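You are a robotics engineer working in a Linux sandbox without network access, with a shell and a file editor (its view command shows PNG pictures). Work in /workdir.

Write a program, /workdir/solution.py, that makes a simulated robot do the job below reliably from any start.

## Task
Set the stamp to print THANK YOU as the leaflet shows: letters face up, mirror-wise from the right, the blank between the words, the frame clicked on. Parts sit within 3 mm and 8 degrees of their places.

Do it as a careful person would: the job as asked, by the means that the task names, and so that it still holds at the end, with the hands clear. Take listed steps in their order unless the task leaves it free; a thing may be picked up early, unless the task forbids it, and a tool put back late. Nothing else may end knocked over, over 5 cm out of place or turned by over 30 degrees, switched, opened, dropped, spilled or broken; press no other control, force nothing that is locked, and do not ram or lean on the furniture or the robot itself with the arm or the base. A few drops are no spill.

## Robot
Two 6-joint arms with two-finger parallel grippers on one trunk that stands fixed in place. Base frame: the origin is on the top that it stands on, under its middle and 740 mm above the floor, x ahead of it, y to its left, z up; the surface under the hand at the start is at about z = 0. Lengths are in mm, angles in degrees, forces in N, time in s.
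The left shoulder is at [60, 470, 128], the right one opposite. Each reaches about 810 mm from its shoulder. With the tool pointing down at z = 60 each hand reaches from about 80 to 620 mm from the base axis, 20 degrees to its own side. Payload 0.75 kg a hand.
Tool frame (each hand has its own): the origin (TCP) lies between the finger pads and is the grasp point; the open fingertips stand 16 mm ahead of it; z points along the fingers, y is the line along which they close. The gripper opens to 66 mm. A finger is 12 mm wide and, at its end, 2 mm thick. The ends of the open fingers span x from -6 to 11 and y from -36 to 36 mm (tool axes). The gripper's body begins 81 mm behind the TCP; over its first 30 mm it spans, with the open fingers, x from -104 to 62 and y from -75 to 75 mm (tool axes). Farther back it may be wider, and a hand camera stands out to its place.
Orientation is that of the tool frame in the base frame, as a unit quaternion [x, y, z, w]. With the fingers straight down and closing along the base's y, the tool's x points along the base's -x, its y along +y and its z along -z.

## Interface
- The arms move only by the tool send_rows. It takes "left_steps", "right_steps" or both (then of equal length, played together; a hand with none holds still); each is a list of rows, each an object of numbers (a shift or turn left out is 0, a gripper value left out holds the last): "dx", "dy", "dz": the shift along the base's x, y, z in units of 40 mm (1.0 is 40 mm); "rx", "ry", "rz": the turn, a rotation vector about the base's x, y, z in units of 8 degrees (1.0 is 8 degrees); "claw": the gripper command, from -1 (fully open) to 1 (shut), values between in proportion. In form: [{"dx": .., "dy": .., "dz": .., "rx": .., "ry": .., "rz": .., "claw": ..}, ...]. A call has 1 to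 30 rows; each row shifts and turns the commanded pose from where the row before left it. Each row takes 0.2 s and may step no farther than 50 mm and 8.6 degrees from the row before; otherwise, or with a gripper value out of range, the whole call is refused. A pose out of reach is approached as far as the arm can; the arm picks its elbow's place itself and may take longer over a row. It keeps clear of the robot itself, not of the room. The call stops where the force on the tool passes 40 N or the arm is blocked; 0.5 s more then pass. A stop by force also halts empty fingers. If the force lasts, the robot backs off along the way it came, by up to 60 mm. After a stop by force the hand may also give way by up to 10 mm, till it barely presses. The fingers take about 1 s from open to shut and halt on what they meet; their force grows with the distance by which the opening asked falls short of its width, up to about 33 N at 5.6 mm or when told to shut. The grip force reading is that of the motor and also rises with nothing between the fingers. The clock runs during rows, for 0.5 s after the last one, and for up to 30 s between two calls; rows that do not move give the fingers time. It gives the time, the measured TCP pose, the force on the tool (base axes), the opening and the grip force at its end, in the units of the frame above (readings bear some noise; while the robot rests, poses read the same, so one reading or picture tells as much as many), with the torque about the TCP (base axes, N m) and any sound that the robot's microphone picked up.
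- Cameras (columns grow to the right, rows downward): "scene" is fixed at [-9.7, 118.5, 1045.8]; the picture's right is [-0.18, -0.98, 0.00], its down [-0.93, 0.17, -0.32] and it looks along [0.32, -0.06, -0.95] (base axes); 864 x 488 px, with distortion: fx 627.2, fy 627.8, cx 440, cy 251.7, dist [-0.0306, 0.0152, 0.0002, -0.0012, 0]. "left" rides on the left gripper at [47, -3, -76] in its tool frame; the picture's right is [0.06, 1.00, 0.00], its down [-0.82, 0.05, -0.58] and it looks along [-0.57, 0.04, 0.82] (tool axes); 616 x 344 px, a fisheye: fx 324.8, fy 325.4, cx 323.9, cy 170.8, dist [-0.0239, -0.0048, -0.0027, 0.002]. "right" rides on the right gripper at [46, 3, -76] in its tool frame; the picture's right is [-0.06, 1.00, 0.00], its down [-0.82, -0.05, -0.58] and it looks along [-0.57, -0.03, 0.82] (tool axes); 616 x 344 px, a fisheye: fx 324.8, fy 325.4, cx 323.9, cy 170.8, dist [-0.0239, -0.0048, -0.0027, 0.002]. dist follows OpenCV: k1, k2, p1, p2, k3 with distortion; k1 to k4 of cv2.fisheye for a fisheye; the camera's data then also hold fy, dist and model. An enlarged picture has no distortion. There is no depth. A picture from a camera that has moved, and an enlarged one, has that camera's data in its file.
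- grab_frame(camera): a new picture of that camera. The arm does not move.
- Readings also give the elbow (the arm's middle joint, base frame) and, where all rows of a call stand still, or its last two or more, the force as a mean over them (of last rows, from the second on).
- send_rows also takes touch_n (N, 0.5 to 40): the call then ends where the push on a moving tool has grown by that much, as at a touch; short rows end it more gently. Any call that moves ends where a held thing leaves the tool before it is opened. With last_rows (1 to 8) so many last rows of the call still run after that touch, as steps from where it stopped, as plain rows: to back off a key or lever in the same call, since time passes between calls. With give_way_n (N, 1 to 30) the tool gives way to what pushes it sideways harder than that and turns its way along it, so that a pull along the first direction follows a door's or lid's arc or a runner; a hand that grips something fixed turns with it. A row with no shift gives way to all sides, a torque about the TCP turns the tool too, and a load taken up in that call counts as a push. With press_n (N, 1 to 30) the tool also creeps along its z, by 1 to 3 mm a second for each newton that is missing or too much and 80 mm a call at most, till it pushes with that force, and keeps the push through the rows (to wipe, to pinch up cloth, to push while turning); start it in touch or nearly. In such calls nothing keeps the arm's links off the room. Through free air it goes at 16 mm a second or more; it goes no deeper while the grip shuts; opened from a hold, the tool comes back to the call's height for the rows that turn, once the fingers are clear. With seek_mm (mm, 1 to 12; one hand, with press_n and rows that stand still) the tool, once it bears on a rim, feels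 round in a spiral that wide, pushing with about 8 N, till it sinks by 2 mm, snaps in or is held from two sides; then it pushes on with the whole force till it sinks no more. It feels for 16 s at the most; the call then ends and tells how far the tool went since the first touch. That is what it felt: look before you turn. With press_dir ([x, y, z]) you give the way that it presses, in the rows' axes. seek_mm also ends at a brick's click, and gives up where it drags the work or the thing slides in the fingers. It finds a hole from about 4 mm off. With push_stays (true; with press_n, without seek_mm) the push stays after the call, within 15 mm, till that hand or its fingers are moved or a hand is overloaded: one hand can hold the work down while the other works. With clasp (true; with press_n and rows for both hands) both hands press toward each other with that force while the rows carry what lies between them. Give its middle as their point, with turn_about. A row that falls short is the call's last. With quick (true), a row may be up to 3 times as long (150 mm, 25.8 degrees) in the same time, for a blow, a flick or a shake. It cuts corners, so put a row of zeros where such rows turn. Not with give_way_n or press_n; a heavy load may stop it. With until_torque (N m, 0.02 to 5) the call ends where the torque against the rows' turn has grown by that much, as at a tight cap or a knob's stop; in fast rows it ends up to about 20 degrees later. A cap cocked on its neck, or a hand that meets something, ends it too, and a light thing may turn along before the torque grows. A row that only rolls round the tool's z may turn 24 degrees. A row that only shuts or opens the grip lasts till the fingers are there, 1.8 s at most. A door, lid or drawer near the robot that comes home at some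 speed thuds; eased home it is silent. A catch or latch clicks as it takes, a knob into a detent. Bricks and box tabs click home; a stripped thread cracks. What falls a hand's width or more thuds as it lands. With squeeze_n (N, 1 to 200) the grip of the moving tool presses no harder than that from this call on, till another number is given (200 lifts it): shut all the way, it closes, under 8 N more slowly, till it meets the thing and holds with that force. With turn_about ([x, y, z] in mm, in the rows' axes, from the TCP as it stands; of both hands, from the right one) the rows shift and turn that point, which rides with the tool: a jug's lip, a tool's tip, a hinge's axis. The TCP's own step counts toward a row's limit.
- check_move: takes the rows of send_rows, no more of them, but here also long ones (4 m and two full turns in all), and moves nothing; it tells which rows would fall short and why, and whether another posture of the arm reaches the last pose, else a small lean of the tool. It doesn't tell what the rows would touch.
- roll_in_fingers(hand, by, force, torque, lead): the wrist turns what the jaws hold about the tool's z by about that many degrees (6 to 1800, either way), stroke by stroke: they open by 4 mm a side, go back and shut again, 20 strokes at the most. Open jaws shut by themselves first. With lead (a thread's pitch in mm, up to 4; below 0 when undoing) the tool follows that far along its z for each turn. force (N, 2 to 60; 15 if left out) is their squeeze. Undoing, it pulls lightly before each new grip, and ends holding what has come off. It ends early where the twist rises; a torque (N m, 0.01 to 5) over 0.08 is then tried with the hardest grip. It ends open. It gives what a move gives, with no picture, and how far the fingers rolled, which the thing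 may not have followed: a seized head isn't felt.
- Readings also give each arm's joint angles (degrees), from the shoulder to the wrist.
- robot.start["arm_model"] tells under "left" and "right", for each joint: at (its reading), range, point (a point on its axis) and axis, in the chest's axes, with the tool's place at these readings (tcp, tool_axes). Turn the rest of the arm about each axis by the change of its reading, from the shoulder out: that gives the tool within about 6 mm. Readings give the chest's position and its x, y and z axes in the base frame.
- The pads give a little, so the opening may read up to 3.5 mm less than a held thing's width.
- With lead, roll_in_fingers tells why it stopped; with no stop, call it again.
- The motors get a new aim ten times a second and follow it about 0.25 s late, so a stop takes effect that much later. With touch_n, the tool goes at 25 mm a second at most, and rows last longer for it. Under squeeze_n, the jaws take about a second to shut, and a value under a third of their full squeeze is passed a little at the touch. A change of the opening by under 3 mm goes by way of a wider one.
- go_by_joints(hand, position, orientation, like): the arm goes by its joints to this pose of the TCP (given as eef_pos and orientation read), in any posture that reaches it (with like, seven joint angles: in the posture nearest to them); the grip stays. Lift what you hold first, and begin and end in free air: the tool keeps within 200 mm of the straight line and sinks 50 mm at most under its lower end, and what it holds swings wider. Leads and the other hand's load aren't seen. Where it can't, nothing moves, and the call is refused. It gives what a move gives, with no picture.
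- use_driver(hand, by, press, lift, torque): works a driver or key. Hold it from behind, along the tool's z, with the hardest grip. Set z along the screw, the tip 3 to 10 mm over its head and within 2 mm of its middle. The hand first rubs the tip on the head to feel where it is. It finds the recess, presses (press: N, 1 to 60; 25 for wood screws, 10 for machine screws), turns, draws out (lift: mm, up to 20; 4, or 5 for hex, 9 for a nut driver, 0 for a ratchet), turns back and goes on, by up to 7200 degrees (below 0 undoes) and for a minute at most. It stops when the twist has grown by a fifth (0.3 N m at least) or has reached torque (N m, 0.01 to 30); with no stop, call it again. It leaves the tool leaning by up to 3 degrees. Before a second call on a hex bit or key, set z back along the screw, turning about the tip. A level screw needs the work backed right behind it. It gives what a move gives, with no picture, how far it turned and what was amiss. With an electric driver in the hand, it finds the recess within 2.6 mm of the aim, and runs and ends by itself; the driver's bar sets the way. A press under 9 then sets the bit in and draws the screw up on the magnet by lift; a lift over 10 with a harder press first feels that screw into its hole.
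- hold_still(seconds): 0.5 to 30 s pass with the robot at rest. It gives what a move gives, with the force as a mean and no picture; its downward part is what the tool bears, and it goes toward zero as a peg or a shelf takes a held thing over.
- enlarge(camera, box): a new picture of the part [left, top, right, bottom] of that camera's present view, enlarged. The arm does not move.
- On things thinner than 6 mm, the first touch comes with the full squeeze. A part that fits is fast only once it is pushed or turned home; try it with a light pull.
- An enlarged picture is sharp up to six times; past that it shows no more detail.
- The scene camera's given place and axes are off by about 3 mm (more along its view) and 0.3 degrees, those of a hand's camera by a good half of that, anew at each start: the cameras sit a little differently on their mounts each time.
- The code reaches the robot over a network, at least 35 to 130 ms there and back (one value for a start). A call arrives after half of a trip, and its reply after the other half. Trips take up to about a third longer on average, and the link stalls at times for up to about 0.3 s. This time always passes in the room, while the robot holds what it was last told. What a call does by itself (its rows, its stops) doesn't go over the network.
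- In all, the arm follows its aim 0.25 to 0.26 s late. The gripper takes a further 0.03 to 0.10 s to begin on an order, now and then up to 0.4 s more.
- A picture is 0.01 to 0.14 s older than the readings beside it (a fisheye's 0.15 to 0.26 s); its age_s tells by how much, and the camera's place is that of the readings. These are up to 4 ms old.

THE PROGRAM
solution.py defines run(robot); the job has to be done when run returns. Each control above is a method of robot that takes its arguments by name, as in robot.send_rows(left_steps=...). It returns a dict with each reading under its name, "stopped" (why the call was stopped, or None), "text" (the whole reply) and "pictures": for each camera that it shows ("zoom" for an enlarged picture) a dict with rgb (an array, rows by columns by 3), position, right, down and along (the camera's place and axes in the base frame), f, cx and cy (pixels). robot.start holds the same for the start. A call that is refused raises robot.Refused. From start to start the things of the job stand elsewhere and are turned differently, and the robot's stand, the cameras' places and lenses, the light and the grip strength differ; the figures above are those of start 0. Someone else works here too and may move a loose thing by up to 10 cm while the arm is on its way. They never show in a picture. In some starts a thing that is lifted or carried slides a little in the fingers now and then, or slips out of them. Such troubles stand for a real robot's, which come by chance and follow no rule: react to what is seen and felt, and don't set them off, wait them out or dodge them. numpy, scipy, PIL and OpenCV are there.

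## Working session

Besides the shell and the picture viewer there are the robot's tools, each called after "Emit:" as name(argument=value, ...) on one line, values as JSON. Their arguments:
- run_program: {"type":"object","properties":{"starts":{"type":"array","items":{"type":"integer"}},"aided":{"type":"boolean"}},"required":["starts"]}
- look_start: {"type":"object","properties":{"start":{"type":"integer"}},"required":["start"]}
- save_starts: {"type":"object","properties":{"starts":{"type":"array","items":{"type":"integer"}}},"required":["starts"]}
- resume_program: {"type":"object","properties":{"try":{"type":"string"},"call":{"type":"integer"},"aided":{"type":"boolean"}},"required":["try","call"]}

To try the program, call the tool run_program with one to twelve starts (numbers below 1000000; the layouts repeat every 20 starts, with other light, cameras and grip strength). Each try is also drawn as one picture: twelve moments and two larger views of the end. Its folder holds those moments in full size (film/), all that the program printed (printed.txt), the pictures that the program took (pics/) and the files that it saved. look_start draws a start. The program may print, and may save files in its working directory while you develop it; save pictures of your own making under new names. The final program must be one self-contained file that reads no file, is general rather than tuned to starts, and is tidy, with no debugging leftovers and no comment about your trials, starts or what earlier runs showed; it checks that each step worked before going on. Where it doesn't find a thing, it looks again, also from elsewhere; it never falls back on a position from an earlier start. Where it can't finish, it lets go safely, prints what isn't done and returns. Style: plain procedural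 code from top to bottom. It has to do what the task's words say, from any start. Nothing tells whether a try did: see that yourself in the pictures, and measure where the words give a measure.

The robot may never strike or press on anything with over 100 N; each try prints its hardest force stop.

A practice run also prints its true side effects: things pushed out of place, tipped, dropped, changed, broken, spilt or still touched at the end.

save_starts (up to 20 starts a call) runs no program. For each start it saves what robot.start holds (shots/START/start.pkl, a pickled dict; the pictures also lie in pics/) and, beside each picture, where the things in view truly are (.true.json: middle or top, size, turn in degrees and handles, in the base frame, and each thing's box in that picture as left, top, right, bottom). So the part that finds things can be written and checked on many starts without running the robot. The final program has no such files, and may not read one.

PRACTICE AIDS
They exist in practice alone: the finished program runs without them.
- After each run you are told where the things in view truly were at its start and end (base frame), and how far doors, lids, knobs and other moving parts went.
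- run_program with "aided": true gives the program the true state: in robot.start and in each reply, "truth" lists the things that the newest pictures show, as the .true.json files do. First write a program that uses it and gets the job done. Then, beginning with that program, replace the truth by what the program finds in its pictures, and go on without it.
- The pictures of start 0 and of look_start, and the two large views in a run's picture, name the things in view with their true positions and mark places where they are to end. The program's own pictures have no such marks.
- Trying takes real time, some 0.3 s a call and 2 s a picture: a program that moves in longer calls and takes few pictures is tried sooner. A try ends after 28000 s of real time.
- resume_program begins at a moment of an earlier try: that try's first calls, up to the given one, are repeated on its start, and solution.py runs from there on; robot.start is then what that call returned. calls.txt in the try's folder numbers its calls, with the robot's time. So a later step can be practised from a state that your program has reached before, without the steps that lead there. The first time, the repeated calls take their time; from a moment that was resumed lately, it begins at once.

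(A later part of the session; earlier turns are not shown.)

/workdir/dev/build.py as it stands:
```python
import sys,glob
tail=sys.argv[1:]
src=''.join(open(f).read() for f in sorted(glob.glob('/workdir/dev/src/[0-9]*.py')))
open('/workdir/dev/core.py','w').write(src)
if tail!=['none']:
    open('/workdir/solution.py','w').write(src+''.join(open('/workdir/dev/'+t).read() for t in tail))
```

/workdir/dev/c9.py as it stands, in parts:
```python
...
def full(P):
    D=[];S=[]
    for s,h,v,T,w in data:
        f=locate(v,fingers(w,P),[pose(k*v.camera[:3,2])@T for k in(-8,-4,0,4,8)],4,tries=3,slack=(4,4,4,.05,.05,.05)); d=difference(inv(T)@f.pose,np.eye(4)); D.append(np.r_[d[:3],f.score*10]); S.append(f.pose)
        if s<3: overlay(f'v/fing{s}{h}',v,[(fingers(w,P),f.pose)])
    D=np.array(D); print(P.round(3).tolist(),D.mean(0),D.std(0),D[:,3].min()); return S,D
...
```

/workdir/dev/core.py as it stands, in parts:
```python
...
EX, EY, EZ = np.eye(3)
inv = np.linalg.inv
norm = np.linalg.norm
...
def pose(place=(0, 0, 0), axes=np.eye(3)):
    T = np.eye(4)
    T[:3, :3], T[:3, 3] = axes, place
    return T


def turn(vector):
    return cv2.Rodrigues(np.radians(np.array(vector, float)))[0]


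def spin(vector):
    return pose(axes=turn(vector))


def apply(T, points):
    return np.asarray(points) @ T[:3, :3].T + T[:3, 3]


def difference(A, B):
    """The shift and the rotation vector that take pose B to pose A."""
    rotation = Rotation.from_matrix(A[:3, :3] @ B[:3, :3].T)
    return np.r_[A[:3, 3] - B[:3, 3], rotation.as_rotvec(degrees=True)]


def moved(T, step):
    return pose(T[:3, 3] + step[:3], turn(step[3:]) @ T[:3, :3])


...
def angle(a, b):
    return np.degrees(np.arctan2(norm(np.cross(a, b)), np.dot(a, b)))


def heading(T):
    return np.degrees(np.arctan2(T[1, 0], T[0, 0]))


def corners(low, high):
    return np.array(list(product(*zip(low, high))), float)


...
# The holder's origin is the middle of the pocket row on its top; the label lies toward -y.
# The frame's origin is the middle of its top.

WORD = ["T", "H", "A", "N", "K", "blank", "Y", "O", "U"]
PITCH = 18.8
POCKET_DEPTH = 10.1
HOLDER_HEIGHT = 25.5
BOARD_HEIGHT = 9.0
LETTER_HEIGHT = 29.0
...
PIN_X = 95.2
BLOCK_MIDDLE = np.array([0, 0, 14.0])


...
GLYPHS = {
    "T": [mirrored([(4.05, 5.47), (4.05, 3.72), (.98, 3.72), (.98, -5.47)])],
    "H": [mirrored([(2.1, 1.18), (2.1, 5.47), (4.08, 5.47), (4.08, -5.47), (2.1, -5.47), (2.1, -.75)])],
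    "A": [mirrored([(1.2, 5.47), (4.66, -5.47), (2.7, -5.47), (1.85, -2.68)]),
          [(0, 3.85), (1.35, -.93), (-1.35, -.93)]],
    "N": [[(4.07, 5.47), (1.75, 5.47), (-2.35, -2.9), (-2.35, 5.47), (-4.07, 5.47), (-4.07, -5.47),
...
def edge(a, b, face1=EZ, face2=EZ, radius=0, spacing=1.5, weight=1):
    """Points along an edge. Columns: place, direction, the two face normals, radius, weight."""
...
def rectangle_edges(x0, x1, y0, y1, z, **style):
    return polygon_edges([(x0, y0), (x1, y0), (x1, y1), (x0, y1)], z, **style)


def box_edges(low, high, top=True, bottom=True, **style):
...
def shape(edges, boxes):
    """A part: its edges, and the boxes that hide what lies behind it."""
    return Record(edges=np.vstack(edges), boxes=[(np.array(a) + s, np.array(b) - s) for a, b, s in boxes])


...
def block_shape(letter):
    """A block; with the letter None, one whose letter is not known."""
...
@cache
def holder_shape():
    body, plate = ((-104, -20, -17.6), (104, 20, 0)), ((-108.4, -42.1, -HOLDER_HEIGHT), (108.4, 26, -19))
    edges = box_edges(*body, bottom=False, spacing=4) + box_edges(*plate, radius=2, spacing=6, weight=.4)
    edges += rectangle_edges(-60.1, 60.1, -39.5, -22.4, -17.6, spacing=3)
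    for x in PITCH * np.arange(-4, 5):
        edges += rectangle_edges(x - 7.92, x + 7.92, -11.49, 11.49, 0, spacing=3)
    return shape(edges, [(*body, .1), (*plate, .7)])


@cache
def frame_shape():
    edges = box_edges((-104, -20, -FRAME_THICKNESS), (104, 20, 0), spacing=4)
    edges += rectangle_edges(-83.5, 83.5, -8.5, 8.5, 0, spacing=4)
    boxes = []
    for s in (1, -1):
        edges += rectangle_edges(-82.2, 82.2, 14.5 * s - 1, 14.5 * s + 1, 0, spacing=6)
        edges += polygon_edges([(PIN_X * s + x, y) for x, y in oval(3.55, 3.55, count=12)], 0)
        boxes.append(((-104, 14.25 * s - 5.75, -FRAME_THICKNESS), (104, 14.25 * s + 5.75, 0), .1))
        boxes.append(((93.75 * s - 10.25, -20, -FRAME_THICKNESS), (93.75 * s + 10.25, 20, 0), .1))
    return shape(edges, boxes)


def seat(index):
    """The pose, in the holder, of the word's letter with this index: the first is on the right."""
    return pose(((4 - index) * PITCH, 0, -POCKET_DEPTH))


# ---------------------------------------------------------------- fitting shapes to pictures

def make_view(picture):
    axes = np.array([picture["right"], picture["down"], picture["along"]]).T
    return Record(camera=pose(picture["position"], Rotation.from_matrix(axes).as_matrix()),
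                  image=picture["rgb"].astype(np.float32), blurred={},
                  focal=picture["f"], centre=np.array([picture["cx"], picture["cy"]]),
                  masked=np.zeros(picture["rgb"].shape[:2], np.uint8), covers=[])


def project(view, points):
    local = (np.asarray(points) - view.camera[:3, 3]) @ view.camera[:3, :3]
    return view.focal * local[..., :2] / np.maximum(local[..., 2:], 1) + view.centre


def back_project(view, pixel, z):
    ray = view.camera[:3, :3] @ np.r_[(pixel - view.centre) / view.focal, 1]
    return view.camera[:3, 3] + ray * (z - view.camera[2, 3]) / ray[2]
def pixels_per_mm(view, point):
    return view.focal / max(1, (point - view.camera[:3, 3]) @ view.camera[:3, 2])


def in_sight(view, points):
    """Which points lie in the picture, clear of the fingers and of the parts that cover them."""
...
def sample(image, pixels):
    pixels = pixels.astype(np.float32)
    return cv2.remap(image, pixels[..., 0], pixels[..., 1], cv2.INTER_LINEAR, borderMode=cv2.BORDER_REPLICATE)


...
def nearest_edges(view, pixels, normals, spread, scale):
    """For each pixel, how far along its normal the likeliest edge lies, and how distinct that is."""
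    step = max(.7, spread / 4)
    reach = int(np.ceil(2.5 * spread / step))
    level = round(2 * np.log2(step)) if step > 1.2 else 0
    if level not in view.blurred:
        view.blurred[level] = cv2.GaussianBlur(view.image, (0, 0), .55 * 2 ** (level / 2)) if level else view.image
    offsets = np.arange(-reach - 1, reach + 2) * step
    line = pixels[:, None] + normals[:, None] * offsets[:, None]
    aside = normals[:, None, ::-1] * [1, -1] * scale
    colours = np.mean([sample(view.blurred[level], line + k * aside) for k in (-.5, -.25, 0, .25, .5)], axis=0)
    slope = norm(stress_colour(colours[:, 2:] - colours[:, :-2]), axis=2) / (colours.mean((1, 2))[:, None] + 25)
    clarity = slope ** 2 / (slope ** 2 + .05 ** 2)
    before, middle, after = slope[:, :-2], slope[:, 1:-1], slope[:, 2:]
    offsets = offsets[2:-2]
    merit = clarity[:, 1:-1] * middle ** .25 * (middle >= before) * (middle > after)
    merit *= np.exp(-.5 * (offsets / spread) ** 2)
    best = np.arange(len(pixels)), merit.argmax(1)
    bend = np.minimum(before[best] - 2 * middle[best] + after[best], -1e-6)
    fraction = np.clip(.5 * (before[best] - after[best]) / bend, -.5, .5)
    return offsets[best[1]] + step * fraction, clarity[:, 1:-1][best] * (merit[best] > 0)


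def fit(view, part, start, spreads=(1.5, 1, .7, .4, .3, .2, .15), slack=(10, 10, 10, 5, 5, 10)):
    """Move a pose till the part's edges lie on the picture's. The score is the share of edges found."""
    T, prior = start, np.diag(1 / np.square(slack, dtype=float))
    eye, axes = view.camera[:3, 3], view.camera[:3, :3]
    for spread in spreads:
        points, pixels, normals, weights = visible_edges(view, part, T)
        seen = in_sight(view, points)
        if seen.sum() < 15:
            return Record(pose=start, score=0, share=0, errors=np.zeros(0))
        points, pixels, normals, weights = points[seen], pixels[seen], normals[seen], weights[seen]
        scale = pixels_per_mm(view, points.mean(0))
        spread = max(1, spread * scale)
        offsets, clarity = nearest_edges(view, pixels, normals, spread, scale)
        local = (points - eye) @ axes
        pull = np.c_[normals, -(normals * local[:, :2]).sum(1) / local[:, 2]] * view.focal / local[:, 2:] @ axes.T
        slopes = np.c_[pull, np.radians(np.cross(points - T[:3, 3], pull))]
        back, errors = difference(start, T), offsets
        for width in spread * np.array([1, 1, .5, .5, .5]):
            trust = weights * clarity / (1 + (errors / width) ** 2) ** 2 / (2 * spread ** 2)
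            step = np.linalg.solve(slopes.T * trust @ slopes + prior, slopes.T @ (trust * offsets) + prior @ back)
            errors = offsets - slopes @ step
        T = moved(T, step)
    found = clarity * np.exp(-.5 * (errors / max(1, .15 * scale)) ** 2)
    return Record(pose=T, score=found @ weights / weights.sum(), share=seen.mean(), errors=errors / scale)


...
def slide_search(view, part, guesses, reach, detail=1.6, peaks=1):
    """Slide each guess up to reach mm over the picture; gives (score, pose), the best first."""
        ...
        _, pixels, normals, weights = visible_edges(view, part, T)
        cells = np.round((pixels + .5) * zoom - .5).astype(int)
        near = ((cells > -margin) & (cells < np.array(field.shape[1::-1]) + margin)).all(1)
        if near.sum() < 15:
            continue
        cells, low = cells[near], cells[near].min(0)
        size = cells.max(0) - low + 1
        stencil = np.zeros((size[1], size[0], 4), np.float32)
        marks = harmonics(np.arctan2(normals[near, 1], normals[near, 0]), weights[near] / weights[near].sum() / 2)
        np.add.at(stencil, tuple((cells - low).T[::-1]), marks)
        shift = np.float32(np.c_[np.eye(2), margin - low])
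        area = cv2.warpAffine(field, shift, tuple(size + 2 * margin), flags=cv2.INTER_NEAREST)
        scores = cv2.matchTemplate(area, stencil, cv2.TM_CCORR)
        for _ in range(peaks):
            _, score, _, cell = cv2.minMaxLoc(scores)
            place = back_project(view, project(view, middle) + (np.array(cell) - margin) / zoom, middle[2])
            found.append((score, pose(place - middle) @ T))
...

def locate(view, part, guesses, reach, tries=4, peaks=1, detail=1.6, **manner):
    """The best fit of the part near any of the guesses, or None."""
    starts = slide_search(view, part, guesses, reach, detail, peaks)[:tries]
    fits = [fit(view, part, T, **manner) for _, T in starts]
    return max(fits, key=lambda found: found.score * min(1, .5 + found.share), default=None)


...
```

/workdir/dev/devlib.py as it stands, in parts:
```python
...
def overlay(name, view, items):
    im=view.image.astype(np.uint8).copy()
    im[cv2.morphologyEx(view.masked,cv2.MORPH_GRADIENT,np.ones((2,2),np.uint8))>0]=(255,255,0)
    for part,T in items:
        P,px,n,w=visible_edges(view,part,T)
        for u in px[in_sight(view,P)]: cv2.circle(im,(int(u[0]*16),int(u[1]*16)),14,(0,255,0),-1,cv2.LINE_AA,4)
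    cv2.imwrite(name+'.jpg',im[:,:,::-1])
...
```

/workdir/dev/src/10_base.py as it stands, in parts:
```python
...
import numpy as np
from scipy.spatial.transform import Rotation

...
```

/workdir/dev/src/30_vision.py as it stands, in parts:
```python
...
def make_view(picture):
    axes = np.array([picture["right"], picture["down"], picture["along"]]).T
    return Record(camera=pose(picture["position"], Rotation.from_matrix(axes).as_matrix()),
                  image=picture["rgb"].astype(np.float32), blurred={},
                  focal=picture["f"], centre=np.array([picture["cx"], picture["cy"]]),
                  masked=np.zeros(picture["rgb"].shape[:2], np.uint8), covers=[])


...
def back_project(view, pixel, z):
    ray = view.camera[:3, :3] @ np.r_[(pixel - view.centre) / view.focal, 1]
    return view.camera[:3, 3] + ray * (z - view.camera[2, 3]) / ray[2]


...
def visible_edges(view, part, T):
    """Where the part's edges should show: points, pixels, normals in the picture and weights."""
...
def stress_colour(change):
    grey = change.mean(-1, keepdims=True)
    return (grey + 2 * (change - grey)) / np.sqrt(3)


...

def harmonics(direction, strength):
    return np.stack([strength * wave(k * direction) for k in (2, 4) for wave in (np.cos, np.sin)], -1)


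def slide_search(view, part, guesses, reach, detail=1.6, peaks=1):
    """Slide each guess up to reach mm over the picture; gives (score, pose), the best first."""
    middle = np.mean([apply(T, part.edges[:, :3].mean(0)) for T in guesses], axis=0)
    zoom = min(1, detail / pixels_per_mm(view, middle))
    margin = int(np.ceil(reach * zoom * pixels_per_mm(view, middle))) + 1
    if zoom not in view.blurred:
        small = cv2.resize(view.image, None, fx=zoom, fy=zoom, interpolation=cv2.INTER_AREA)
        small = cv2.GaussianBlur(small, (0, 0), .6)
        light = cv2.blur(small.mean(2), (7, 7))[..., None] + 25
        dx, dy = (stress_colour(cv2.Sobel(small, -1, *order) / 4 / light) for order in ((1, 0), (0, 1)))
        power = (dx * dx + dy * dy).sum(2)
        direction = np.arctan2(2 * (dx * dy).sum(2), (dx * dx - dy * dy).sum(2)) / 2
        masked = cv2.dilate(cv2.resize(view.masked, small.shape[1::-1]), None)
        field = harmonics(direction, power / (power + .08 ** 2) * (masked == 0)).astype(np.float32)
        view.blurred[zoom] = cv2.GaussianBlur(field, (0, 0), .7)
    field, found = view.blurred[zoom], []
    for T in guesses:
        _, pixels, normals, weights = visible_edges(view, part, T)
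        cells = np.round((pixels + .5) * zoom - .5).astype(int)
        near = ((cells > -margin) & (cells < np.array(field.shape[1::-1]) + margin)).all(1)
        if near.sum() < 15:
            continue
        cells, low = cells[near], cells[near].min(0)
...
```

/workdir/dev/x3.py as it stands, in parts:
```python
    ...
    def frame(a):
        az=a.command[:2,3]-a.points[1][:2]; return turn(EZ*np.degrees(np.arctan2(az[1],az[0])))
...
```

```bash
cd /workdir; cp -r dev/src dev/src_v1; python - <<'E'
import re
p='dev/src/20_models.py'; s=open(p).read()
s=s.replace('''# The frame's origin is the middle of its top.
''','''# The origins of the frame and of the board are the middles of their tops.
# The leaflet's origin is the middle of its page's lower edge; its y runs up the page.
''')
s=s.replace('''BLOCK_MIDDLE = np.array([0, 0, 14.0])
''','''BATTEN_HEIGHT = 8.0
BLOCK_MIDDLE = np.array([0, 0, 14.0])
BLOCK_CORNERS = np.vstack([corners((-7, -10.2, 0), (7, 10.2, 11.5)), corners((-6.7, -7.2, 26), (6.7, 7.2, 27.9)),
                           corners((-4, -5, 29), (4, 5, 29))])
BOARD_BOX = (-310, -120, -BOARD_HEIGHT), (310, 120, 0)
''')
s=s[:s.index('@cache\ndef holder_shape')]+'''def seat(index):
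    """The pose, in the holder, of the word's letter with this index: the first is on the right."""
    return pose(((4 - index) * PITCH, 0, -POCKET_DEPTH))


@cache
def holder_shape(seated=()):
    """The holder, with the word's letters that have these indices."""
    body, plate = ((-104, -20, -17.6), (104, 20, 0)), ((-108.4, -42.1, -HOLDER_HEIGHT), (108.4, 26, -19))
    edges = box_edges(*body, bottom=False, spacing=4) + box_edges(*plate, radius=2, spacing=6, weight=.4)
    edges += rectangle_edges(-60.1, 60.1, -39.5, -22.4, -17.6, spacing=3)
    boxes = [(*body, .1), (*plate, .7)]
    for x in PITCH * np.arange(-4, 5):
        edges += rectangle_edges(x - 7.92, x + 7.92, -11.49, 11.49, 0, spacing=3)
    for index in seated:
        block, place = block_shape("blank" if WORD[index] == "blank" else None), seat(index)[:3, 3]
        edges.append(block.edges[::2] * np.r_[np.ones(13), .3] + np.r_[place, np.zeros(11)])
        boxes += [(low + place, high + place, 0) for low, high in block.boxes]
    return shape(edges, boxes)


'''+s[s.index('@cache\ndef frame_shape'):s.index('def seat(index)')]+'''@cache
def board_shape():
    return shape(box_edges(*BOARD_BOX, bottom=False, spacing=6), [])


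@cache
def leaflet_shape():
    return shape(rectangle_edges(-210, 210, 0, 282, 0, spacing=6), [((-210, 0, -4), (210, 282, 0), .5)])


def fingers_shape(opening):
    """The fingers' outline as the hand camera sees it, in the tool's frame."""
    edges = []
    for s in (1, -1):
        inner, outer = s * opening / 2, s * (opening / 2 + 2)
        edges += [edge((-1.8, inner, 16), (-8.4, inner + .3 * s, -20), -EZ, -EZ),
                  edge((8.05, outer, 16), (17.15, outer + 8.75 * s, -20), EX, EX),
                  edge((-1.8, inner, 16), (8.05, inner, 16), -EZ, -EZ, spacing=.5)]
    return shape(edges, [])
'''
open(p,'w').write(s)

p='dev/src/30_vision.py'; s=open(p).read()
s=s.replace('''def fit(view, part, start, spreads=(1.5, 1, .7, .4, .3, .2, .15), slack=(10, 10, 10, 5, 5, 10)):''','''def fit(view, part, start, slack=FREE, first_spread=1.5):''')
s=s.replace('''    for spread in spreads:''','''    for spread in np.geomspace(first_spread, .15, 7):''')
s=s.replace('''# ---------------------------------------------------------------- fitting shapes to pictures
''','''# ---------------------------------------------------------------- fitting shapes to pictures

# How far a fit may shift along and turn about the base's x, y and z.
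FREE = 10, 10, 10, 5, 5, 10
RESTING = 10, 10, .02, .02, .02, 10

''')
s=s.replace("weights[near] / weights[near].sum() / 2)","weights[near] / weights.sum() / 2)")
s=s[:s.index('def locate(')]+'''def merit(found):
    return found.score * min(1, .5 + found.share)


def locate(view, part, guesses, reach, slack=FREE, tries=4, peaks=1, detail=1.6):
    """The best fit of the part near any of the guesses."""
    starts = slide_search(view, part, guesses, reach, detail, peaks)[:tries]
    fits = [fit(view, part, T, slack, 2.4 / detail) for _, T in starts]
    return max(fits, key=merit, default=Record(pose=guesses[0], score=0, share=0))


def read_letter(view, T):
    """The letter on a block at this pose, the pose with that letter's "up", and how clear the reading is."""
    sight = apply(inv(T), view.camera[:3, 3]) - LETTER_HEIGHT * EZ
    sight /= norm(sight)
    x, y = np.meshgrid(np.arange(-34, 35) / 5, np.arange(-37, 38) / 5)
    face = apply(T, np.dstack([x, y, np.full(x.shape, LETTER_HEIGHT)]))
    if sight[2] < .3 or in_sight(view, face[10:-10:5, 10:-10:5].reshape(-1, 3)).mean() < .9:
        return None, T, 0
    sharpness = pixels_per_mm(view, T[:3, 3]) * sight[2]
    patch = sample(view.image, project(view, face))[..., 0]
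    ranking = []
    for letter, flip in product(GLYPHS, (1, -1)):
        stencil = np.zeros((61, 55), np.uint8)
        for depth in (0, .55, 1.1):
            shift = depth * sight[:2] / sight[2]
            outlines = [np.int32(16 * (5 * (flip * np.array(line) + shift) + [27, 30])) for line in GLYPHS[letter]]
            stencil = np.maximum(stencil, cv2.fillPoly(stencil * 0, outlines, 255, cv2.LINE_8, 4))
        stencil = cv2.GaussianBlur(-stencil.astype(np.float32), (0, 0), .8 + 3 / sharpness)
        ranking.append((cv2.matchTemplate(patch, stencil, cv2.TM_CCOEFF_NORMED).max(), letter, flip))
    likeness, letter, flip = max(ranking)
    rival = max(other for other, name, _ in ranking if name != letter)
    dark, light = np.percentile(patch[14:-14, 14:-14], (8, 92))
    if dark > .75 * light:
        return "blank", T, min(1, sharpness / 3)
    clarity = min((likeness - .5) / .3, (likeness - rival) / .08, sharpness / 1.5)
    return letter, T @ spin(90 * (1 - flip) * EZ), float(np.clip(clarity, 0, 1))
'''
s=s.replace("return Record(pose=start, score=0, share=0, errors=np.zeros(0))","return Record(pose=start, score=0, share=0)").replace(", share=seen.mean(), errors=errors / scale)",", share=seen.mean())")
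s=s.replace("merit = clarity[:, 1:-1] *","appeal = clarity[:, 1:-1] *").replace("    merit *= np.exp","    appeal *= np.exp").replace("merit.argmax(1)","appeal.argmax(1)").replace("(merit[best] > 0)","(appeal[best] > 0)")
open(p,'w').write(s)
E
cat > dev/src/50_survey.py <<'E'


# ---------------------------------------------------------------- finding the things

WORK_AREA = (30, -420), (540, 420)
LEAFLET_AREA = (400, -300), (700, 300)


def grid(step, area=WORK_AREA):
    axes = [np.linspace(a, b, 2 * int(np.ceil((b - a) / step)) + 1)[1::2] for a, b in zip(*area)]
    return np.array([(x, y, 0) for x, y in product(*axes)])


def headings(place, rest, yaws):
    return [pose(place) @ spin(yaw * EZ) @ rest for yaw in yaws]


def turned(T, yaws):
    return [moved(T, np.r_[0, 0, 0, yaw * EZ]) for yaw in yaws]


def search(view, part, rest, detail, area=WORK_AREA, yaws=range(0, 360, 5)):
    """The best fit of a large part that rests anywhere in the area."""
    hits = [hit for place in grid(110, area)
            for hit in slide_search(view, part, headings(place, rest, yaws), 65, detail)[:3]]
    hits = sorted(hits, key=lambda hit: -hit[0])[:12]
    fits = [locate(view, part, turned(T, (-3, -1.5, 0, 1.5, 3)), 5 / detail, RESTING, 1, 1, 2 * detail)
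            for _, T in hits]
    return max(fits, key=merit, default=Record(pose=rest, score=0, share=0))
E
cat > dev/lib.py <<'E'
import sys; sys.path.insert(0,'/workdir/dev')
from core import *
import pickle,json,glob,time
exec(open('/workdir/dev/devlib.py').read().split('class Recorder')[0]); exec('def overlay'+open('/workdir/dev/devlib.py').read().split('def overlay')[1].split('def grip')[0])
def undist_scene(p):
    K=np.array([[p['f'],0,p['cx']],[0,p['fy'],p['cy']],[0,0,1]]); K2=K.copy(); K2[1,1]=p['f']
    q=dict(p); q['rgb']=cv2.undistort(p['rgb'],K,np.array(p['dist']),None,K2); return q
def truths(s):
    T={}
    for f in sorted(glob.glob(f'/workdir/shots/{s%20}/pics/*.true.json')):
        d=json.load(open(f)); d=d if isinstance(d,list) else d.get('things',d)
        for t in d: T[t['name']]=t
    return T
def pic(p):
    p=dict(p); p['rgb']=cv2.imdecode(p['rgb'],1); return p
def wrap(a,m=360): return (a+m/2)%m-m/2
E
cat > dev/d1.py <<'E'
from lib import *
for s in map(int,sys.argv[1:]):
    st=pickle.load(open(f'shots/{s}/start.pkl','rb')); v=make_view(undist_scene(st['pictures']['scene'])); T=truths(s); t0=time.time()
    out=[]; items=[]
    for name,part,rest,detail,kw in (('stamp project board',board_shape(),pose(9*EZ),.15,dict(yaws=range(0,180,4))),('stamp leaflet',leaflet_shape(),spin(70*EX),.15,dict(area=LEAFLET_AREA,yaws=range(-130,-49,4))),('letter holder',holder_shape(),pose(32*EZ),.3,{}),('retaining frame',frame_shape(),pose(23*EZ),.3,dict(yaws=range(0,180,5)))):
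        f=search(v,part,rest,detail,**kw); t=T[name]; c=apply(f.pose,{'stamp leaflet':(0,282*.342*.342,-96.5*.94),'letter holder':(0,-8,0)}.get(name,(0,0,0)))
        out.append(f"{name[-6:]} {f.score:.2f}/{f.share:.2f} {c[0]-t['centre'][0]:5.0f}{c[1]-t['centre'][1]:5.0f}{wrap(heading(f.pose)-t['yaw'],360 if 'holder' in name else 180):5.0f}"); items.append((part,f.pose))
    print(f'{s:2d}',' | '.join(out),f'{time.time()-t0:.0f}s',flush=True); overlay(f'v/big{s}',v,items)
E
python dev/build.py none; (python dev/d1.py 0 1 2 3 4 5 6 7 8 9 > /tmp/a.txt & python dev/d1.py 10 11 12 13 14 15 16 17 18 19 > /tmp/b.txt; wait); cat /tmp/a.txt /tmp/b.txt
```

```text
10  board 0.68/1.00    -1   -3    0 | eaflet 0.54/0.94     3   -3    0 | holder 0.88/1.00     0   -2    0 |  frame 0.64/1.00   -91   -3    0 34s
11  board 0.74/1.00    -1    3   -0 | eaflet 0.55/0.88    -2    4   -1 | holder 0.94/1.00    -0    3   -0 |  frame 0.90/1.00    -1    5   -0 33s
12  board 0.73/1.00    -7   -1   -0 | eaflet 0.69/1.00    49    4   -0 | holder 0.90/1.00    -7   -0    1 |  frame 0.67/1.00  -218   22   43 36s
13  board 0.78/1.00     2    1    0 | eaflet 0.59/0.71    43   -5    2 | holder 0.91/1.00     3   -1    0 |  frame 0.91/1.00     3    0    0 30s
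14  board 0.77/1.00    -0    2   -0 | eaflet 0.60/0.90     2    0   -0 | holder 0.93/1.00     0    2   -0 |  frame 0.91/1.00    -0    2   -0 28s
15  board 0.76/1.00    10    0   -0 | eaflet 0.66/1.00    66   11    0 | holder 0.85/1.00     8    1   -0 |  frame 0.88/1.00    11    1   -0 32sTraceback (most recent call last):
  File "/workdir/dev/d1.py", line 6, in <module>
    f=search(v,part,rest,detail,**kw); t=T[name]; c=apply(f.pose,{'stamp leaflet':(0,282*.342*.342,-96.5*.94),'letter holder':(0,-8,0)}.get(name,(0,0,0)))
  File "/workdir/dev/core.py", line 670, in search
    fits = [locate(view, part, turned(T, (-3, -1.5, 0, 1.5, 3)), 5 / detail, RESTING, 1, 1, 2 * detail)
            ~~~~~~^^^^^^^^^^^^^^^^^^^^^^^^^^^^^^^^^^^^^^^^^^^^^^^^^^^^^^^^^^^^^^^^^^^^^^^^^^^^^^^^^^^^^
  File "/workdir/dev/core.py", line 400, in locate
    starts = slide_search(view, part, guesses, reach, detail, peaks)[:tries]
             ~~~~~~~~~~~~^^^^^^^^^^^^^^^^^^^^^^^^^^^^^^^^^^^^^^^^^^^
  File "/workdir/dev/core.py", line 385, in slide_search
    scores = cv2.matchTemplate(area, stencil, cv2.TM_CCORR)
cv2.error: OpenCV(4.12.0) /io/opencv/modules/imgproc/src/templmatch.cpp:1168: error: (-215:Assertion failed) (depth == CV_8U || depth == CV_32F) && type == _templ.type() && _img.dims() <= 2 in function 'matchTemplate'

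Traceback (most recent call last):
  File "/workdir/dev/d1.py", line 6, in <module>
    f=search(v,part,rest,detail,**kw); t=T[name]; c=apply(f.pose,{'stamp leaflet':(0,282*.342*.342,-96.5*.94),'letter holder':(0,-8,0)}.get(name,(0,0,0)))
  File "/workdir/dev/core.py", line 670, in search
    fits = [locate(view, part, turned(T, (-3, -1.5, 0, 1.5, 3)), 5 / detail, RESTING, 1, 1, 2 * detail)
            ~~~~~~^^^^^^^^^^^^^^^^^^^^^^^^^^^^^^^^^^^^^^^^^^^^^^^^^^^^^^^^^^^^^^^^^^^^^^^^^^^^^^^^^^^^^
  File "/workdir/dev/core.py", line 400, in locate
    starts = slide_search(view, part, guesses, reach, detail, peaks)[:tries]
             ~~~~~~~~~~~~^^^^^^^^^^^^^^^^^^^^^^^^^^^^^^^^^^^^^^^^^^^
  File "/workdir/dev/core.py", line 385, in slide_search
    scores = cv2.matchTemplate(area, stencil, cv2.TM_CCORR)
cv2.error: OpenCV(4.12.0) /io/opencv/modules/imgproc/src/templmatch.cpp:1168: error: (-215:Assertion failed) (depth == CV_8U || depth == CV_32F) && type == _templ.type() && _img.dims() <= 2 in function 'matchTemplate'
```

```bash
cd /workdir; python - <<'E'
p='dev/src/30_vision.py'; s=open(p).read()
s=s.replace("blurred={},","blurred={}, fields={},").replace("if zoom not in view.blurred:","if zoom not in view.fields:").replace("view.blurred[zoom]","view.fields[zoom]")
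open(p,'w').write(s)
E
python dev/build.py none; python -m cProfile -s tottime dev/d1.py 0 | head -24
```

```text
 0  board 0.56/1.00     2    1    0 | eaflet 0.60/0.85     7    3   -0 | holder 0.91/1.00     3   -1    0 |  frame 0.76/1.00     3    0   -0 32s
         3035019 function calls (3020332 primitive calls) in 32.866 seconds

   Ordered by: internal time

   ncalls  tottime  percall  cumtime  percall filename:lineno(function)
     6738   17.588    0.003   17.588    0.003 {matchTemplate}
   114106    2.926    0.000    2.926    0.000 {method 'reduce' of 'numpy.ufunc' objects}
      186    1.376    0.007   30.954    0.166 core.py:356(slide_search)
     7078    1.275    0.000    5.026    0.001 core.py:275(visible_edges)
     6899    1.266    0.000    1.530    0.000 core.py:352(harmonics)
     6738    0.932    0.000    0.932    0.000 {method 'at' of 'numpy.ufunc' objects}
    21234    0.605    0.000    0.612    0.000 core.py:242(project)
      658    0.438    0.001    0.983    0.001 core.py:298(stress_colour)
     7078    0.379    0.000    1.059    0.000 core.py:266(hidden)
     6738    0.373    0.000    0.373    0.000 {warpAffine}
    14844    0.355    0.000    0.477    0.000 _index_tricks_impl.py:344(__getitem__)
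      322    0.326    0.001    0.326    0.001 {resize}
     6899    0.230    0.000    0.241    0.000 shape_base.py:380(stack)
     7414    0.215    0.000    0.685    0.000 numeric.py:1556(cross)
      323    0.196    0.001    0.196    0.001 {GaussianBlur}
     7078    0.189    0.000    0.189    0.000 {method 'sort' of 'numpy.ndarray' objects}
    21690    0.184    0.000    0.486    0.000 _linalg.py:2623(norm)
     7078    0.181    0.000    0.332    0.000 _linalg.py:557(inv)
```

```bash
cd /workdir; python - <<'E'
p='dev/src/30_vision.py'; s=open(p).read()
a=s.index('def harmonics'); b=s.index('def merit')
s=s[:a]+'''def edge_maps(view, zoom):
    """For each of twelve directions, how much each pixel of the shrunk picture looks like such an edge."""
    if zoom not in view.maps:
        small = cv2.resize(view.image, None, fx=zoom, fy=zoom, interpolation=cv2.INTER_AREA)
        small = cv2.GaussianBlur(small, (0, 0), .6)
        light = cv2.blur(small.mean(2), (7, 7))[..., None] + 25
        dx, dy = (stress_colour(cv2.Sobel(small, -1, *order) / 4 / light) for order in ((1, 0), (0, 1)))
        power = (dx * dx + dy * dy).sum(2)
        strength = power / (power + .08 ** 2) * (cv2.dilate(cv2.resize(view.masked, small.shape[1::-1]), None) == 0)
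        double = np.arctan2(2 * (dx * dy).sum(2), (dx * dx - dy * dy).sum(2))
        maps = [cv2.GaussianBlur(strength * (np.cos(off) + np.cos(2 * off)) / 2, (0, 0), .7)
                for off in (double - k * np.pi / 6 for k in range(12))]
        view.maps[zoom] = np.pad(np.float32(maps), ((0, 0), (PADDING, PADDING), (PADDING, PADDING)))
    return view.maps[zoom]


def slide_search(view, part, guesses, reach, detail=1.6, peaks=1):
    """Slide each guess up to reach mm over the picture, seen at detail px a mm; gives (score, pose), best first."""
    middle = np.mean([apply(T, part.edges[:, :3].mean(0)) for T in guesses], axis=0)
    scale = pixels_per_mm(view, middle)
    zoom = 2 ** (np.clip(round(3 * np.log2(detail / scale)), -15, 0) / 3)
    margin = min(int(reach * zoom * scale) + 2, PADDING // 2)
    windows = sliding_window_view(edge_maps(view, zoom), (2 * margin + 1,) * 2, axis=(1, 2))
    sparse = Record(edges=part.edges[::len(part.edges) // 400 + 1], boxes=part.boxes)
    found = []
    for T in guesses:
        _, pixels, normals, weights = visible_edges(view, sparse, T)
        cells = np.round((pixels + .5) * zoom - .5).astype(int) + PADDING - margin
        near = ((cells >= 0) & (cells < windows.shape[2:0:-1])).all(1)
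        if near.sum() < 15:
            continue
        directions = np.round(np.arctan2(normals[near, 1], normals[near, 0]) * 12 / np.pi).astype(int) % 12
        scores = np.tensordot(np.float32(weights[near] / weights.sum()),
                              windows[directions, cells[near, 1], cells[near, 0]], 1)
        for _ in range(peaks):
            _, score, _, cell = cv2.minMaxLoc(scores)
            place = back_project(view, project(view, middle) + (np.array(cell) - margin) / zoom, middle[2])
            found.append((score, pose(place - middle) @ T))
            cv2.circle(scores, cell, 4, -1, -1)
    return sorted(found, key=lambda hit: -hit[0])


'''+s[b:]
s=s.replace("fields={}","maps={}").replace("RESTING = 10, 10, .02, .02, .02, 10\n","RESTING = 10, 10, .02, .02, .02, 10\nPADDING = 130\n")
open(p,'w').write(s)
p='dev/src/10_base.py'; s=open(p).read()
s=s.replace("from scipy.spatial","from numpy.lib.stride_tricks import sliding_window_view\nfrom scipy.spatial")
open(p,'w').write(s)
E
python dev/build.py none; export OMP_NUM_THREADS=1; (python dev/d1.py 0 1 2 3 4 5 6 7 8 9 > /tmp/a.txt & python dev/d1.py 10 11 12 13 14 15 16 17 18 19 > /tmp/b.txt; wait); cat /tmp/a.txt /tmp/b.txt
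```

```text
 0  board 0.56/1.00     2    1    0 | eaflet 0.60/0.85     7    3   -0 | holder 0.91/1.00     3   -1    0 |  frame 0.76/1.00     3    0   -0 8s
 1  board 0.66/1.00    -6    5   -0 | eaflet 0.56/0.70    39    7   -3 | holder 0.86/1.00    -7    5    0 |  frame 0.92/1.00    -6    4    0 7s
 2  board 0.75/1.00     2    4    0 | eaflet 0.58/1.00   -39  -31   -2 | holder 0.92/1.00     5   -1    1 |  frame 0.85/1.00     3    3    0 9s
 3  board 0.66/1.00     2    6    1 | eaflet 0.50/1.00    17   -0    0 | holder 0.89/1.00     7   -8   -0 |  frame 0.57/1.00   -95 -312  -90 7s
 4  board 0.71/1.00     0    4    0 | eaflet 0.66/0.64    49    3   -3 | holder 0.92/1.00     1    3    0 |  frame 0.93/1.00     0    4    0 8s
 5  board 0.67/1.00     1    2   -0 | eaflet 0.68/0.91    55   -3   -0 | holder 0.91/1.00     2    3   -0 |  frame 0.58/1.00  -158  -61   79 8s
 6  board 0.77/1.00     0   -1    0 | eaflet 0.53/1.00    54   -7   -0 | holder 0.90/1.00     2   -3    0 |  frame 0.77/1.00     0   -1    1 8s
 7  board 0.72/1.00     3    4   -0 | eaflet 0.63/0.85    56    5    0 | holder 0.91/1.00     3    5   -1 |  frame 0.88/1.00     3    5   -0 8s
 8  board 0.67/1.00    -4   -3   -0 | eaflet 0.65/1.00    52   -2   -0 | holder 0.83/1.00    -4   -2    1 |  frame 0.60/1.00  -180  -41  -60 8s
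 9  board 0.77/1.00     0   -3   -0 | eaflet 0.72/1.00    56   -9    0 | holder 0.93/1.00     1   -2   -0 |  frame 0.85/1.00     1   -2   -0 8s
10  board 0.68/1.00    -1   -3    0 | eaflet 0.61/0.69    45    6   -1 | holder 0.88/1.00     0   -2    0 |  frame 0.64/1.00   -91   -3    0 8s
11  board 0.74/1.00    -1    3   -0 | eaflet 0.58/0.65    47    6    0 | holder 0.94/1.00    -0    3   -0 |  frame 0.90/1.00    -1    5   -0 6s
12  board 0.73/1.00    -7   -1   -0 | eaflet 0.67/1.00    48   -5   -0 | holder 0.90/1.00    -7   -0    1 |  frame 0.67/1.00  -218   22   43 9s
13  board 0.78/1.00     2    1    0 | eaflet 0.59/0.71    43   -4    2 | holder 0.91/1.00     3   -1    0 |  frame 0.91/1.00     3    0    0 6s
14  board 0.77/1.00    -0    2   -0 | eaflet 0.60/0.90     2    0   -0 | holder 0.93/1.00     0    2   -0 |  frame 0.91/1.00    -0    2   -0 6s
15  board 0.76/1.00    10    0   -0 | eaflet 0.66/1.00    66   11    0 | holder 0.85/1.00     8    1    0 |  frame 0.88/1.00    11    1   -0 6s
16  board 0.62/1.00     0   -0   -0 | eaflet 0.65/0.91    58   -2   -0 | holder 0.87/1.00    -1   -0   -1 |  frame 0.89/1.00     1    0   -0 6s
17  board 0.68/1.00     8    2    0 | eaflet 0.53/0.93    13   -1   -1 | holder 0.92/1.00    10   -1   -0 |  frame 0.89/1.00     9    0    0 7s
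18  board 0.74/1.00     8   -1    0 | eaflet 0.62/1.00    13   13    1 | holder 0.90/1.00     8   -1   -0 |  frame 0.93/1.00     8    0    0 8s
19  board 0.60/1.00     6   -1    0 | eaflet 0.50/0.78    12   -2    0 | holder 0.87/1.00     8   -4    0 |  frame 0.77/1.00     8   -2    0 8s
```

```bash
cd /workdir; cat > dev/d2.py <<'E'
from lib import *
outs=[]
for s in (9,12,15,3,6,18):
    if s in (3,18):
        t,am,log=pickle.load(open(f'runs/005_start{s}/log.pkl','rb')); p=[e[3] for e in log if e[0]=='pic' and e[2]=='full'][0]; p=undist_scene(p) if 'dist' in p else p
    else: p=undist_scene(pickle.load(open(f'shots/{s}/start.pkl','rb'))['pictures']['scene'])
    v=make_view(p); t=truths(s)['stamp leaflet']
    T=pose((*t['centre'][:2],0),turn(EZ*t['yaw']))@pose((0,-96.5,0))@spin(70*EX)
    x,y=np.meshgrid(np.arange(-230,230),np.arange(310,-30,-1))
    im=sample(v.image,project(v,apply(T,np.dstack([x,y,0*x])))).astype(np.uint8).copy()
    cv2.rectangle(im,(20,310),(440,310-282),(255,0,0),1); outs.append(im[:,:,::-1])
cv2.imwrite('v/leaf.png',np.vstack([np.hstack(outs[:3]),np.hstack(outs[3:])]))
E
python dev/d2.py
```

```text
(no output)
```

View /workdir/v/leaf.png

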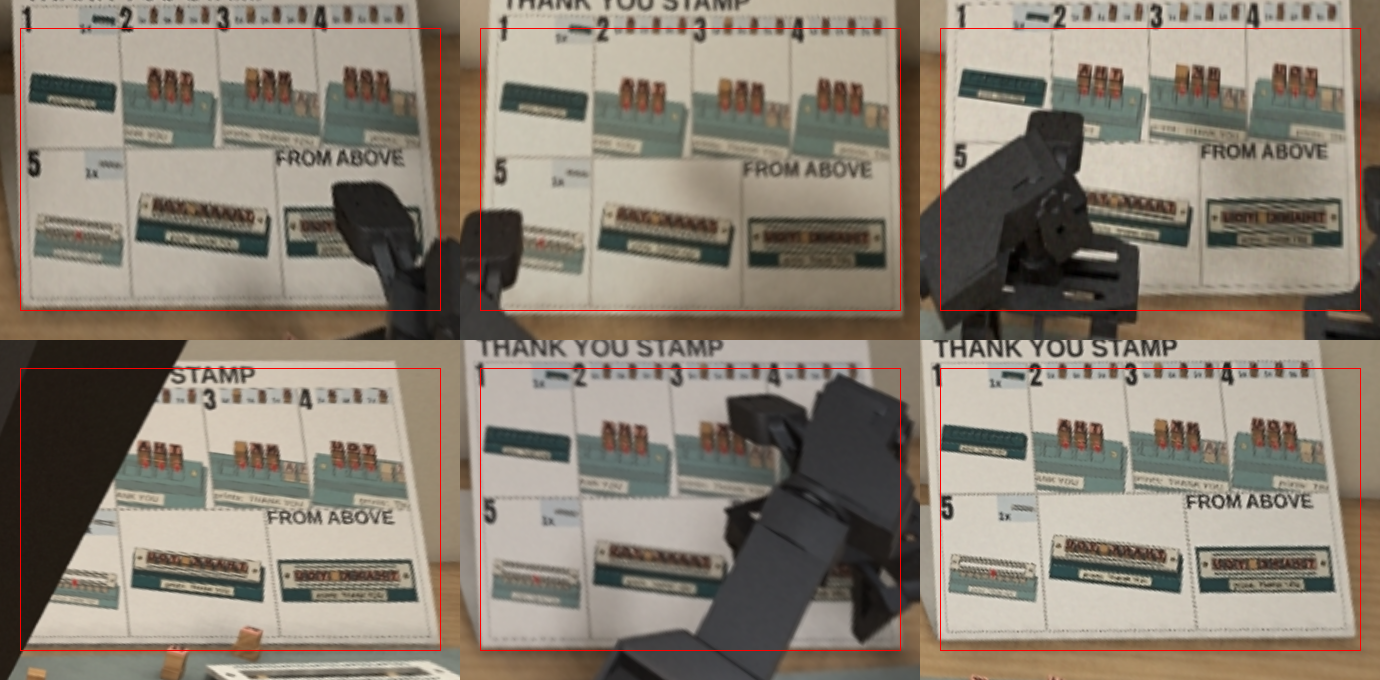

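```bash
cd /workdir; cat > dev/d2.py <<'E'
from lib import *
outs=[]
for s in (9,12,15,3,14,18):
    if s in (3,18,14):
        t,am,log=pickle.load(open(f'runs/005_start{s}/log.pkl','rb')); p=[e[3] for e in log if e[0]=='pic' and e[2]=='full'][0]; p=undist_scene(p) if 'dist' in p else p
    else: p=undist_scene(pickle.load(open(f'shots/{s}/start.pkl','rb'))['pictures']['scene'])
    v=make_view(p); t=truths(s)['stamp leaflet']
    T=pose((*t['centre'][:2],0),turn(EZ*t['yaw']))@pose((0,-96.5,0))@spin(63*EX)
    sh=shape(rectangle_edges(-210, 210, 0, 297, 0, spacing=6),[])
    f=fit(v,sh,T,first_spread=8); print(s,round(f.score,2),difference(f.pose,T),angle(f.pose[:3,2],EZ)); T=f.pose
    x,y=np.meshgrid(np.arange(-230,230),np.arange(310,-30,-1))
    im=sample(v.image,project(v,apply(T,np.dstack([x,y,0*x])))).astype(np.uint8).copy()
    cv2.rectangle(im,(20,310),(440,310-297),(255,0,0),1); outs.append(im[:,:,::-1])
cv2.imwrite('v/leaf.png',np.vstack([np.hstack(outs[:3]),np.hstack(outs[3:])]))
im=outs[-1].astype(float).mean(2)
from scipy.signal import find_peaks
print('rows',310-find_peaks(-np.median(im[:,30:430],1),prominence=8)[0])
print('cols top',find_peaks(-np.median(im[45:165],0),prominence=8)[0]-230,'cols low',find_peaks(-np.median(im[180:300],0),prominence=8)[0]-230)
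E
python dev/d2.py
```

```text
9 0.74 [ 5.5 -3.5 -4.5 -1.  -0.4 -0.2] 63.461040300588216
12 0.78 [-5.3 -0.9  2.6 -0.3  2.  -0.5] 61.0424985700705
15 0.6 [ 2.3 -0.9 -8.7 -0.3  1.4  0.3] 61.589718826683914
3 0.55 [ 0.1 -3.3  0.7 -1.5  1.   1.5] 62.06036432004909
14 0.86 [ 1.6  1.   0.4 -0.   0.8 -0.4] 62.15542856462452
18 0.6 [ 2.5  1.  -0.3 -0.4  2.7  0.1] 60.23968053539464
rows [297 280 267 206 171 153  93  88  75  70  66  59  17   6   0]
cols top [-210 -201 -100  -95  -62  -48  -29    2   35   47   52   65   74  101  114  123  141  152  163  201  210  213] cols low [-210 -201 -100   51  201  210]
```

View /workdir/v/leaf.png

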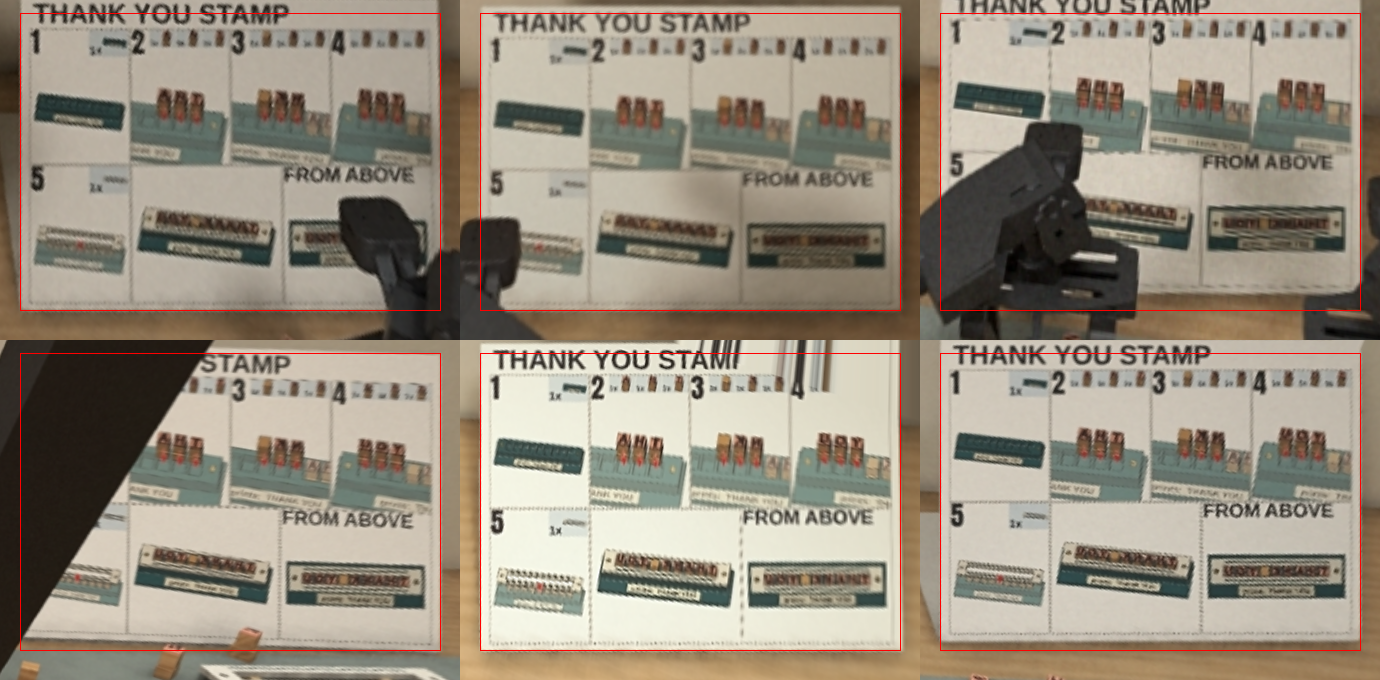

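```bash
cd /workdir; cat > dev/d3.py <<'E'
from lib import *
V=[]
for s in (9,12,15,3,18,2,6,8):
    if s in (3,18,14):
        t,am,log=pickle.load(open(f'runs/005_start{s}/log.pkl','rb')); p=[e[3] for e in log if e[0]=='pic' and e[2]=='full'][0]; p=undist_scene(p) if 'dist' in p else p
    else: p=undist_scene(pickle.load(open(f'shots/{s}/start.pkl','rb'))['pictures']['scene'])
    t=truths(s)['stamp leaflet']; V.append((make_view(p),pose((*t['centre'][:2],0),turn(EZ*t['yaw']))@pose((0,-96.5,0))))
best=[]
for a in (50,52,54,56,58,60,62):
    L=265/np.sin(np.radians(a)); sh=shape(rectangle_edges(-210, 210, 0, L, 0, spacing=6),[])
    F=[fit(v,sh,T@spin(a*EX),slack=(5,5,4,.3,.3,1),first_spread=5) for v,T in V]
    print(a,round(L),np.array([f.score*100 for f in F]),np.mean([f.score for f in F])); best.append((np.mean([f.score for f in F]),a,L,F))
_,a,L,F=max(best); outs=[]
for (v,T),f in list(zip(V,F))[:6]:
    x,y=np.meshgrid(np.arange(-230,230),np.arange(340,-20,-1))
    im=sample(v.image,project(v,apply(f.pose,np.dstack([x,y,0*x])))).astype(np.uint8).copy()
    cv2.rectangle(im,(20,340),(440,340-int(L)),(255,0,0),1); outs.append(im[:,:,::-1])
cv2.imwrite('v/leaf.png',cv2.resize(np.vstack([np.hstack(outs[:3]),np.hstack(outs[3:])]),None,fx=.8,fy=.8))
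from scipy.signal import find_peaks
im=np.mean([outs[i].astype(float).mean(2) for i in (0,1,4)],0)
print('rows',340-find_peaks(-np.median(im[:,30:430],1),prominence=5)[0],'right part',340-find_peaks(-np.median(im[:,290:425],1),prominence=15)[0])
E
python dev/d3.py
```

```text
50 346 [43.6 39.5 41.1 27.8 29.5 30.4 29.4 44.2] 0.3567624556200565
52 336 [49.3 49.  41.1 40.8 34.8 31.4 31.  45.7] 0.4039454803174354
54 328 [54.3 51.7 40.  40.4 38.7 30.7 34.9 45.8] 0.42061987235123605
56 320 [67.8 54.8 45.9 49.7 51.8 37.4 39.3 46.2] 0.49116676646998925
58 312 [59.6 62.8 76.4 53.1 69.7 56.8 43.7 57.8] 0.5997862271692291
60 306 [80.5 81.6 61.4 60.9 64.6 55.8 63.2 81.3] 0.6866882757513256
62 300 [76.1 77.1 56.5 49.1 58.1 36.9 52.4 67.3] 0.5919548039951539
rows [315 305 296 290 280 268 260 197 147  94  76  67   0] right part [315 305 267 188 137  95  85  67  55]
```

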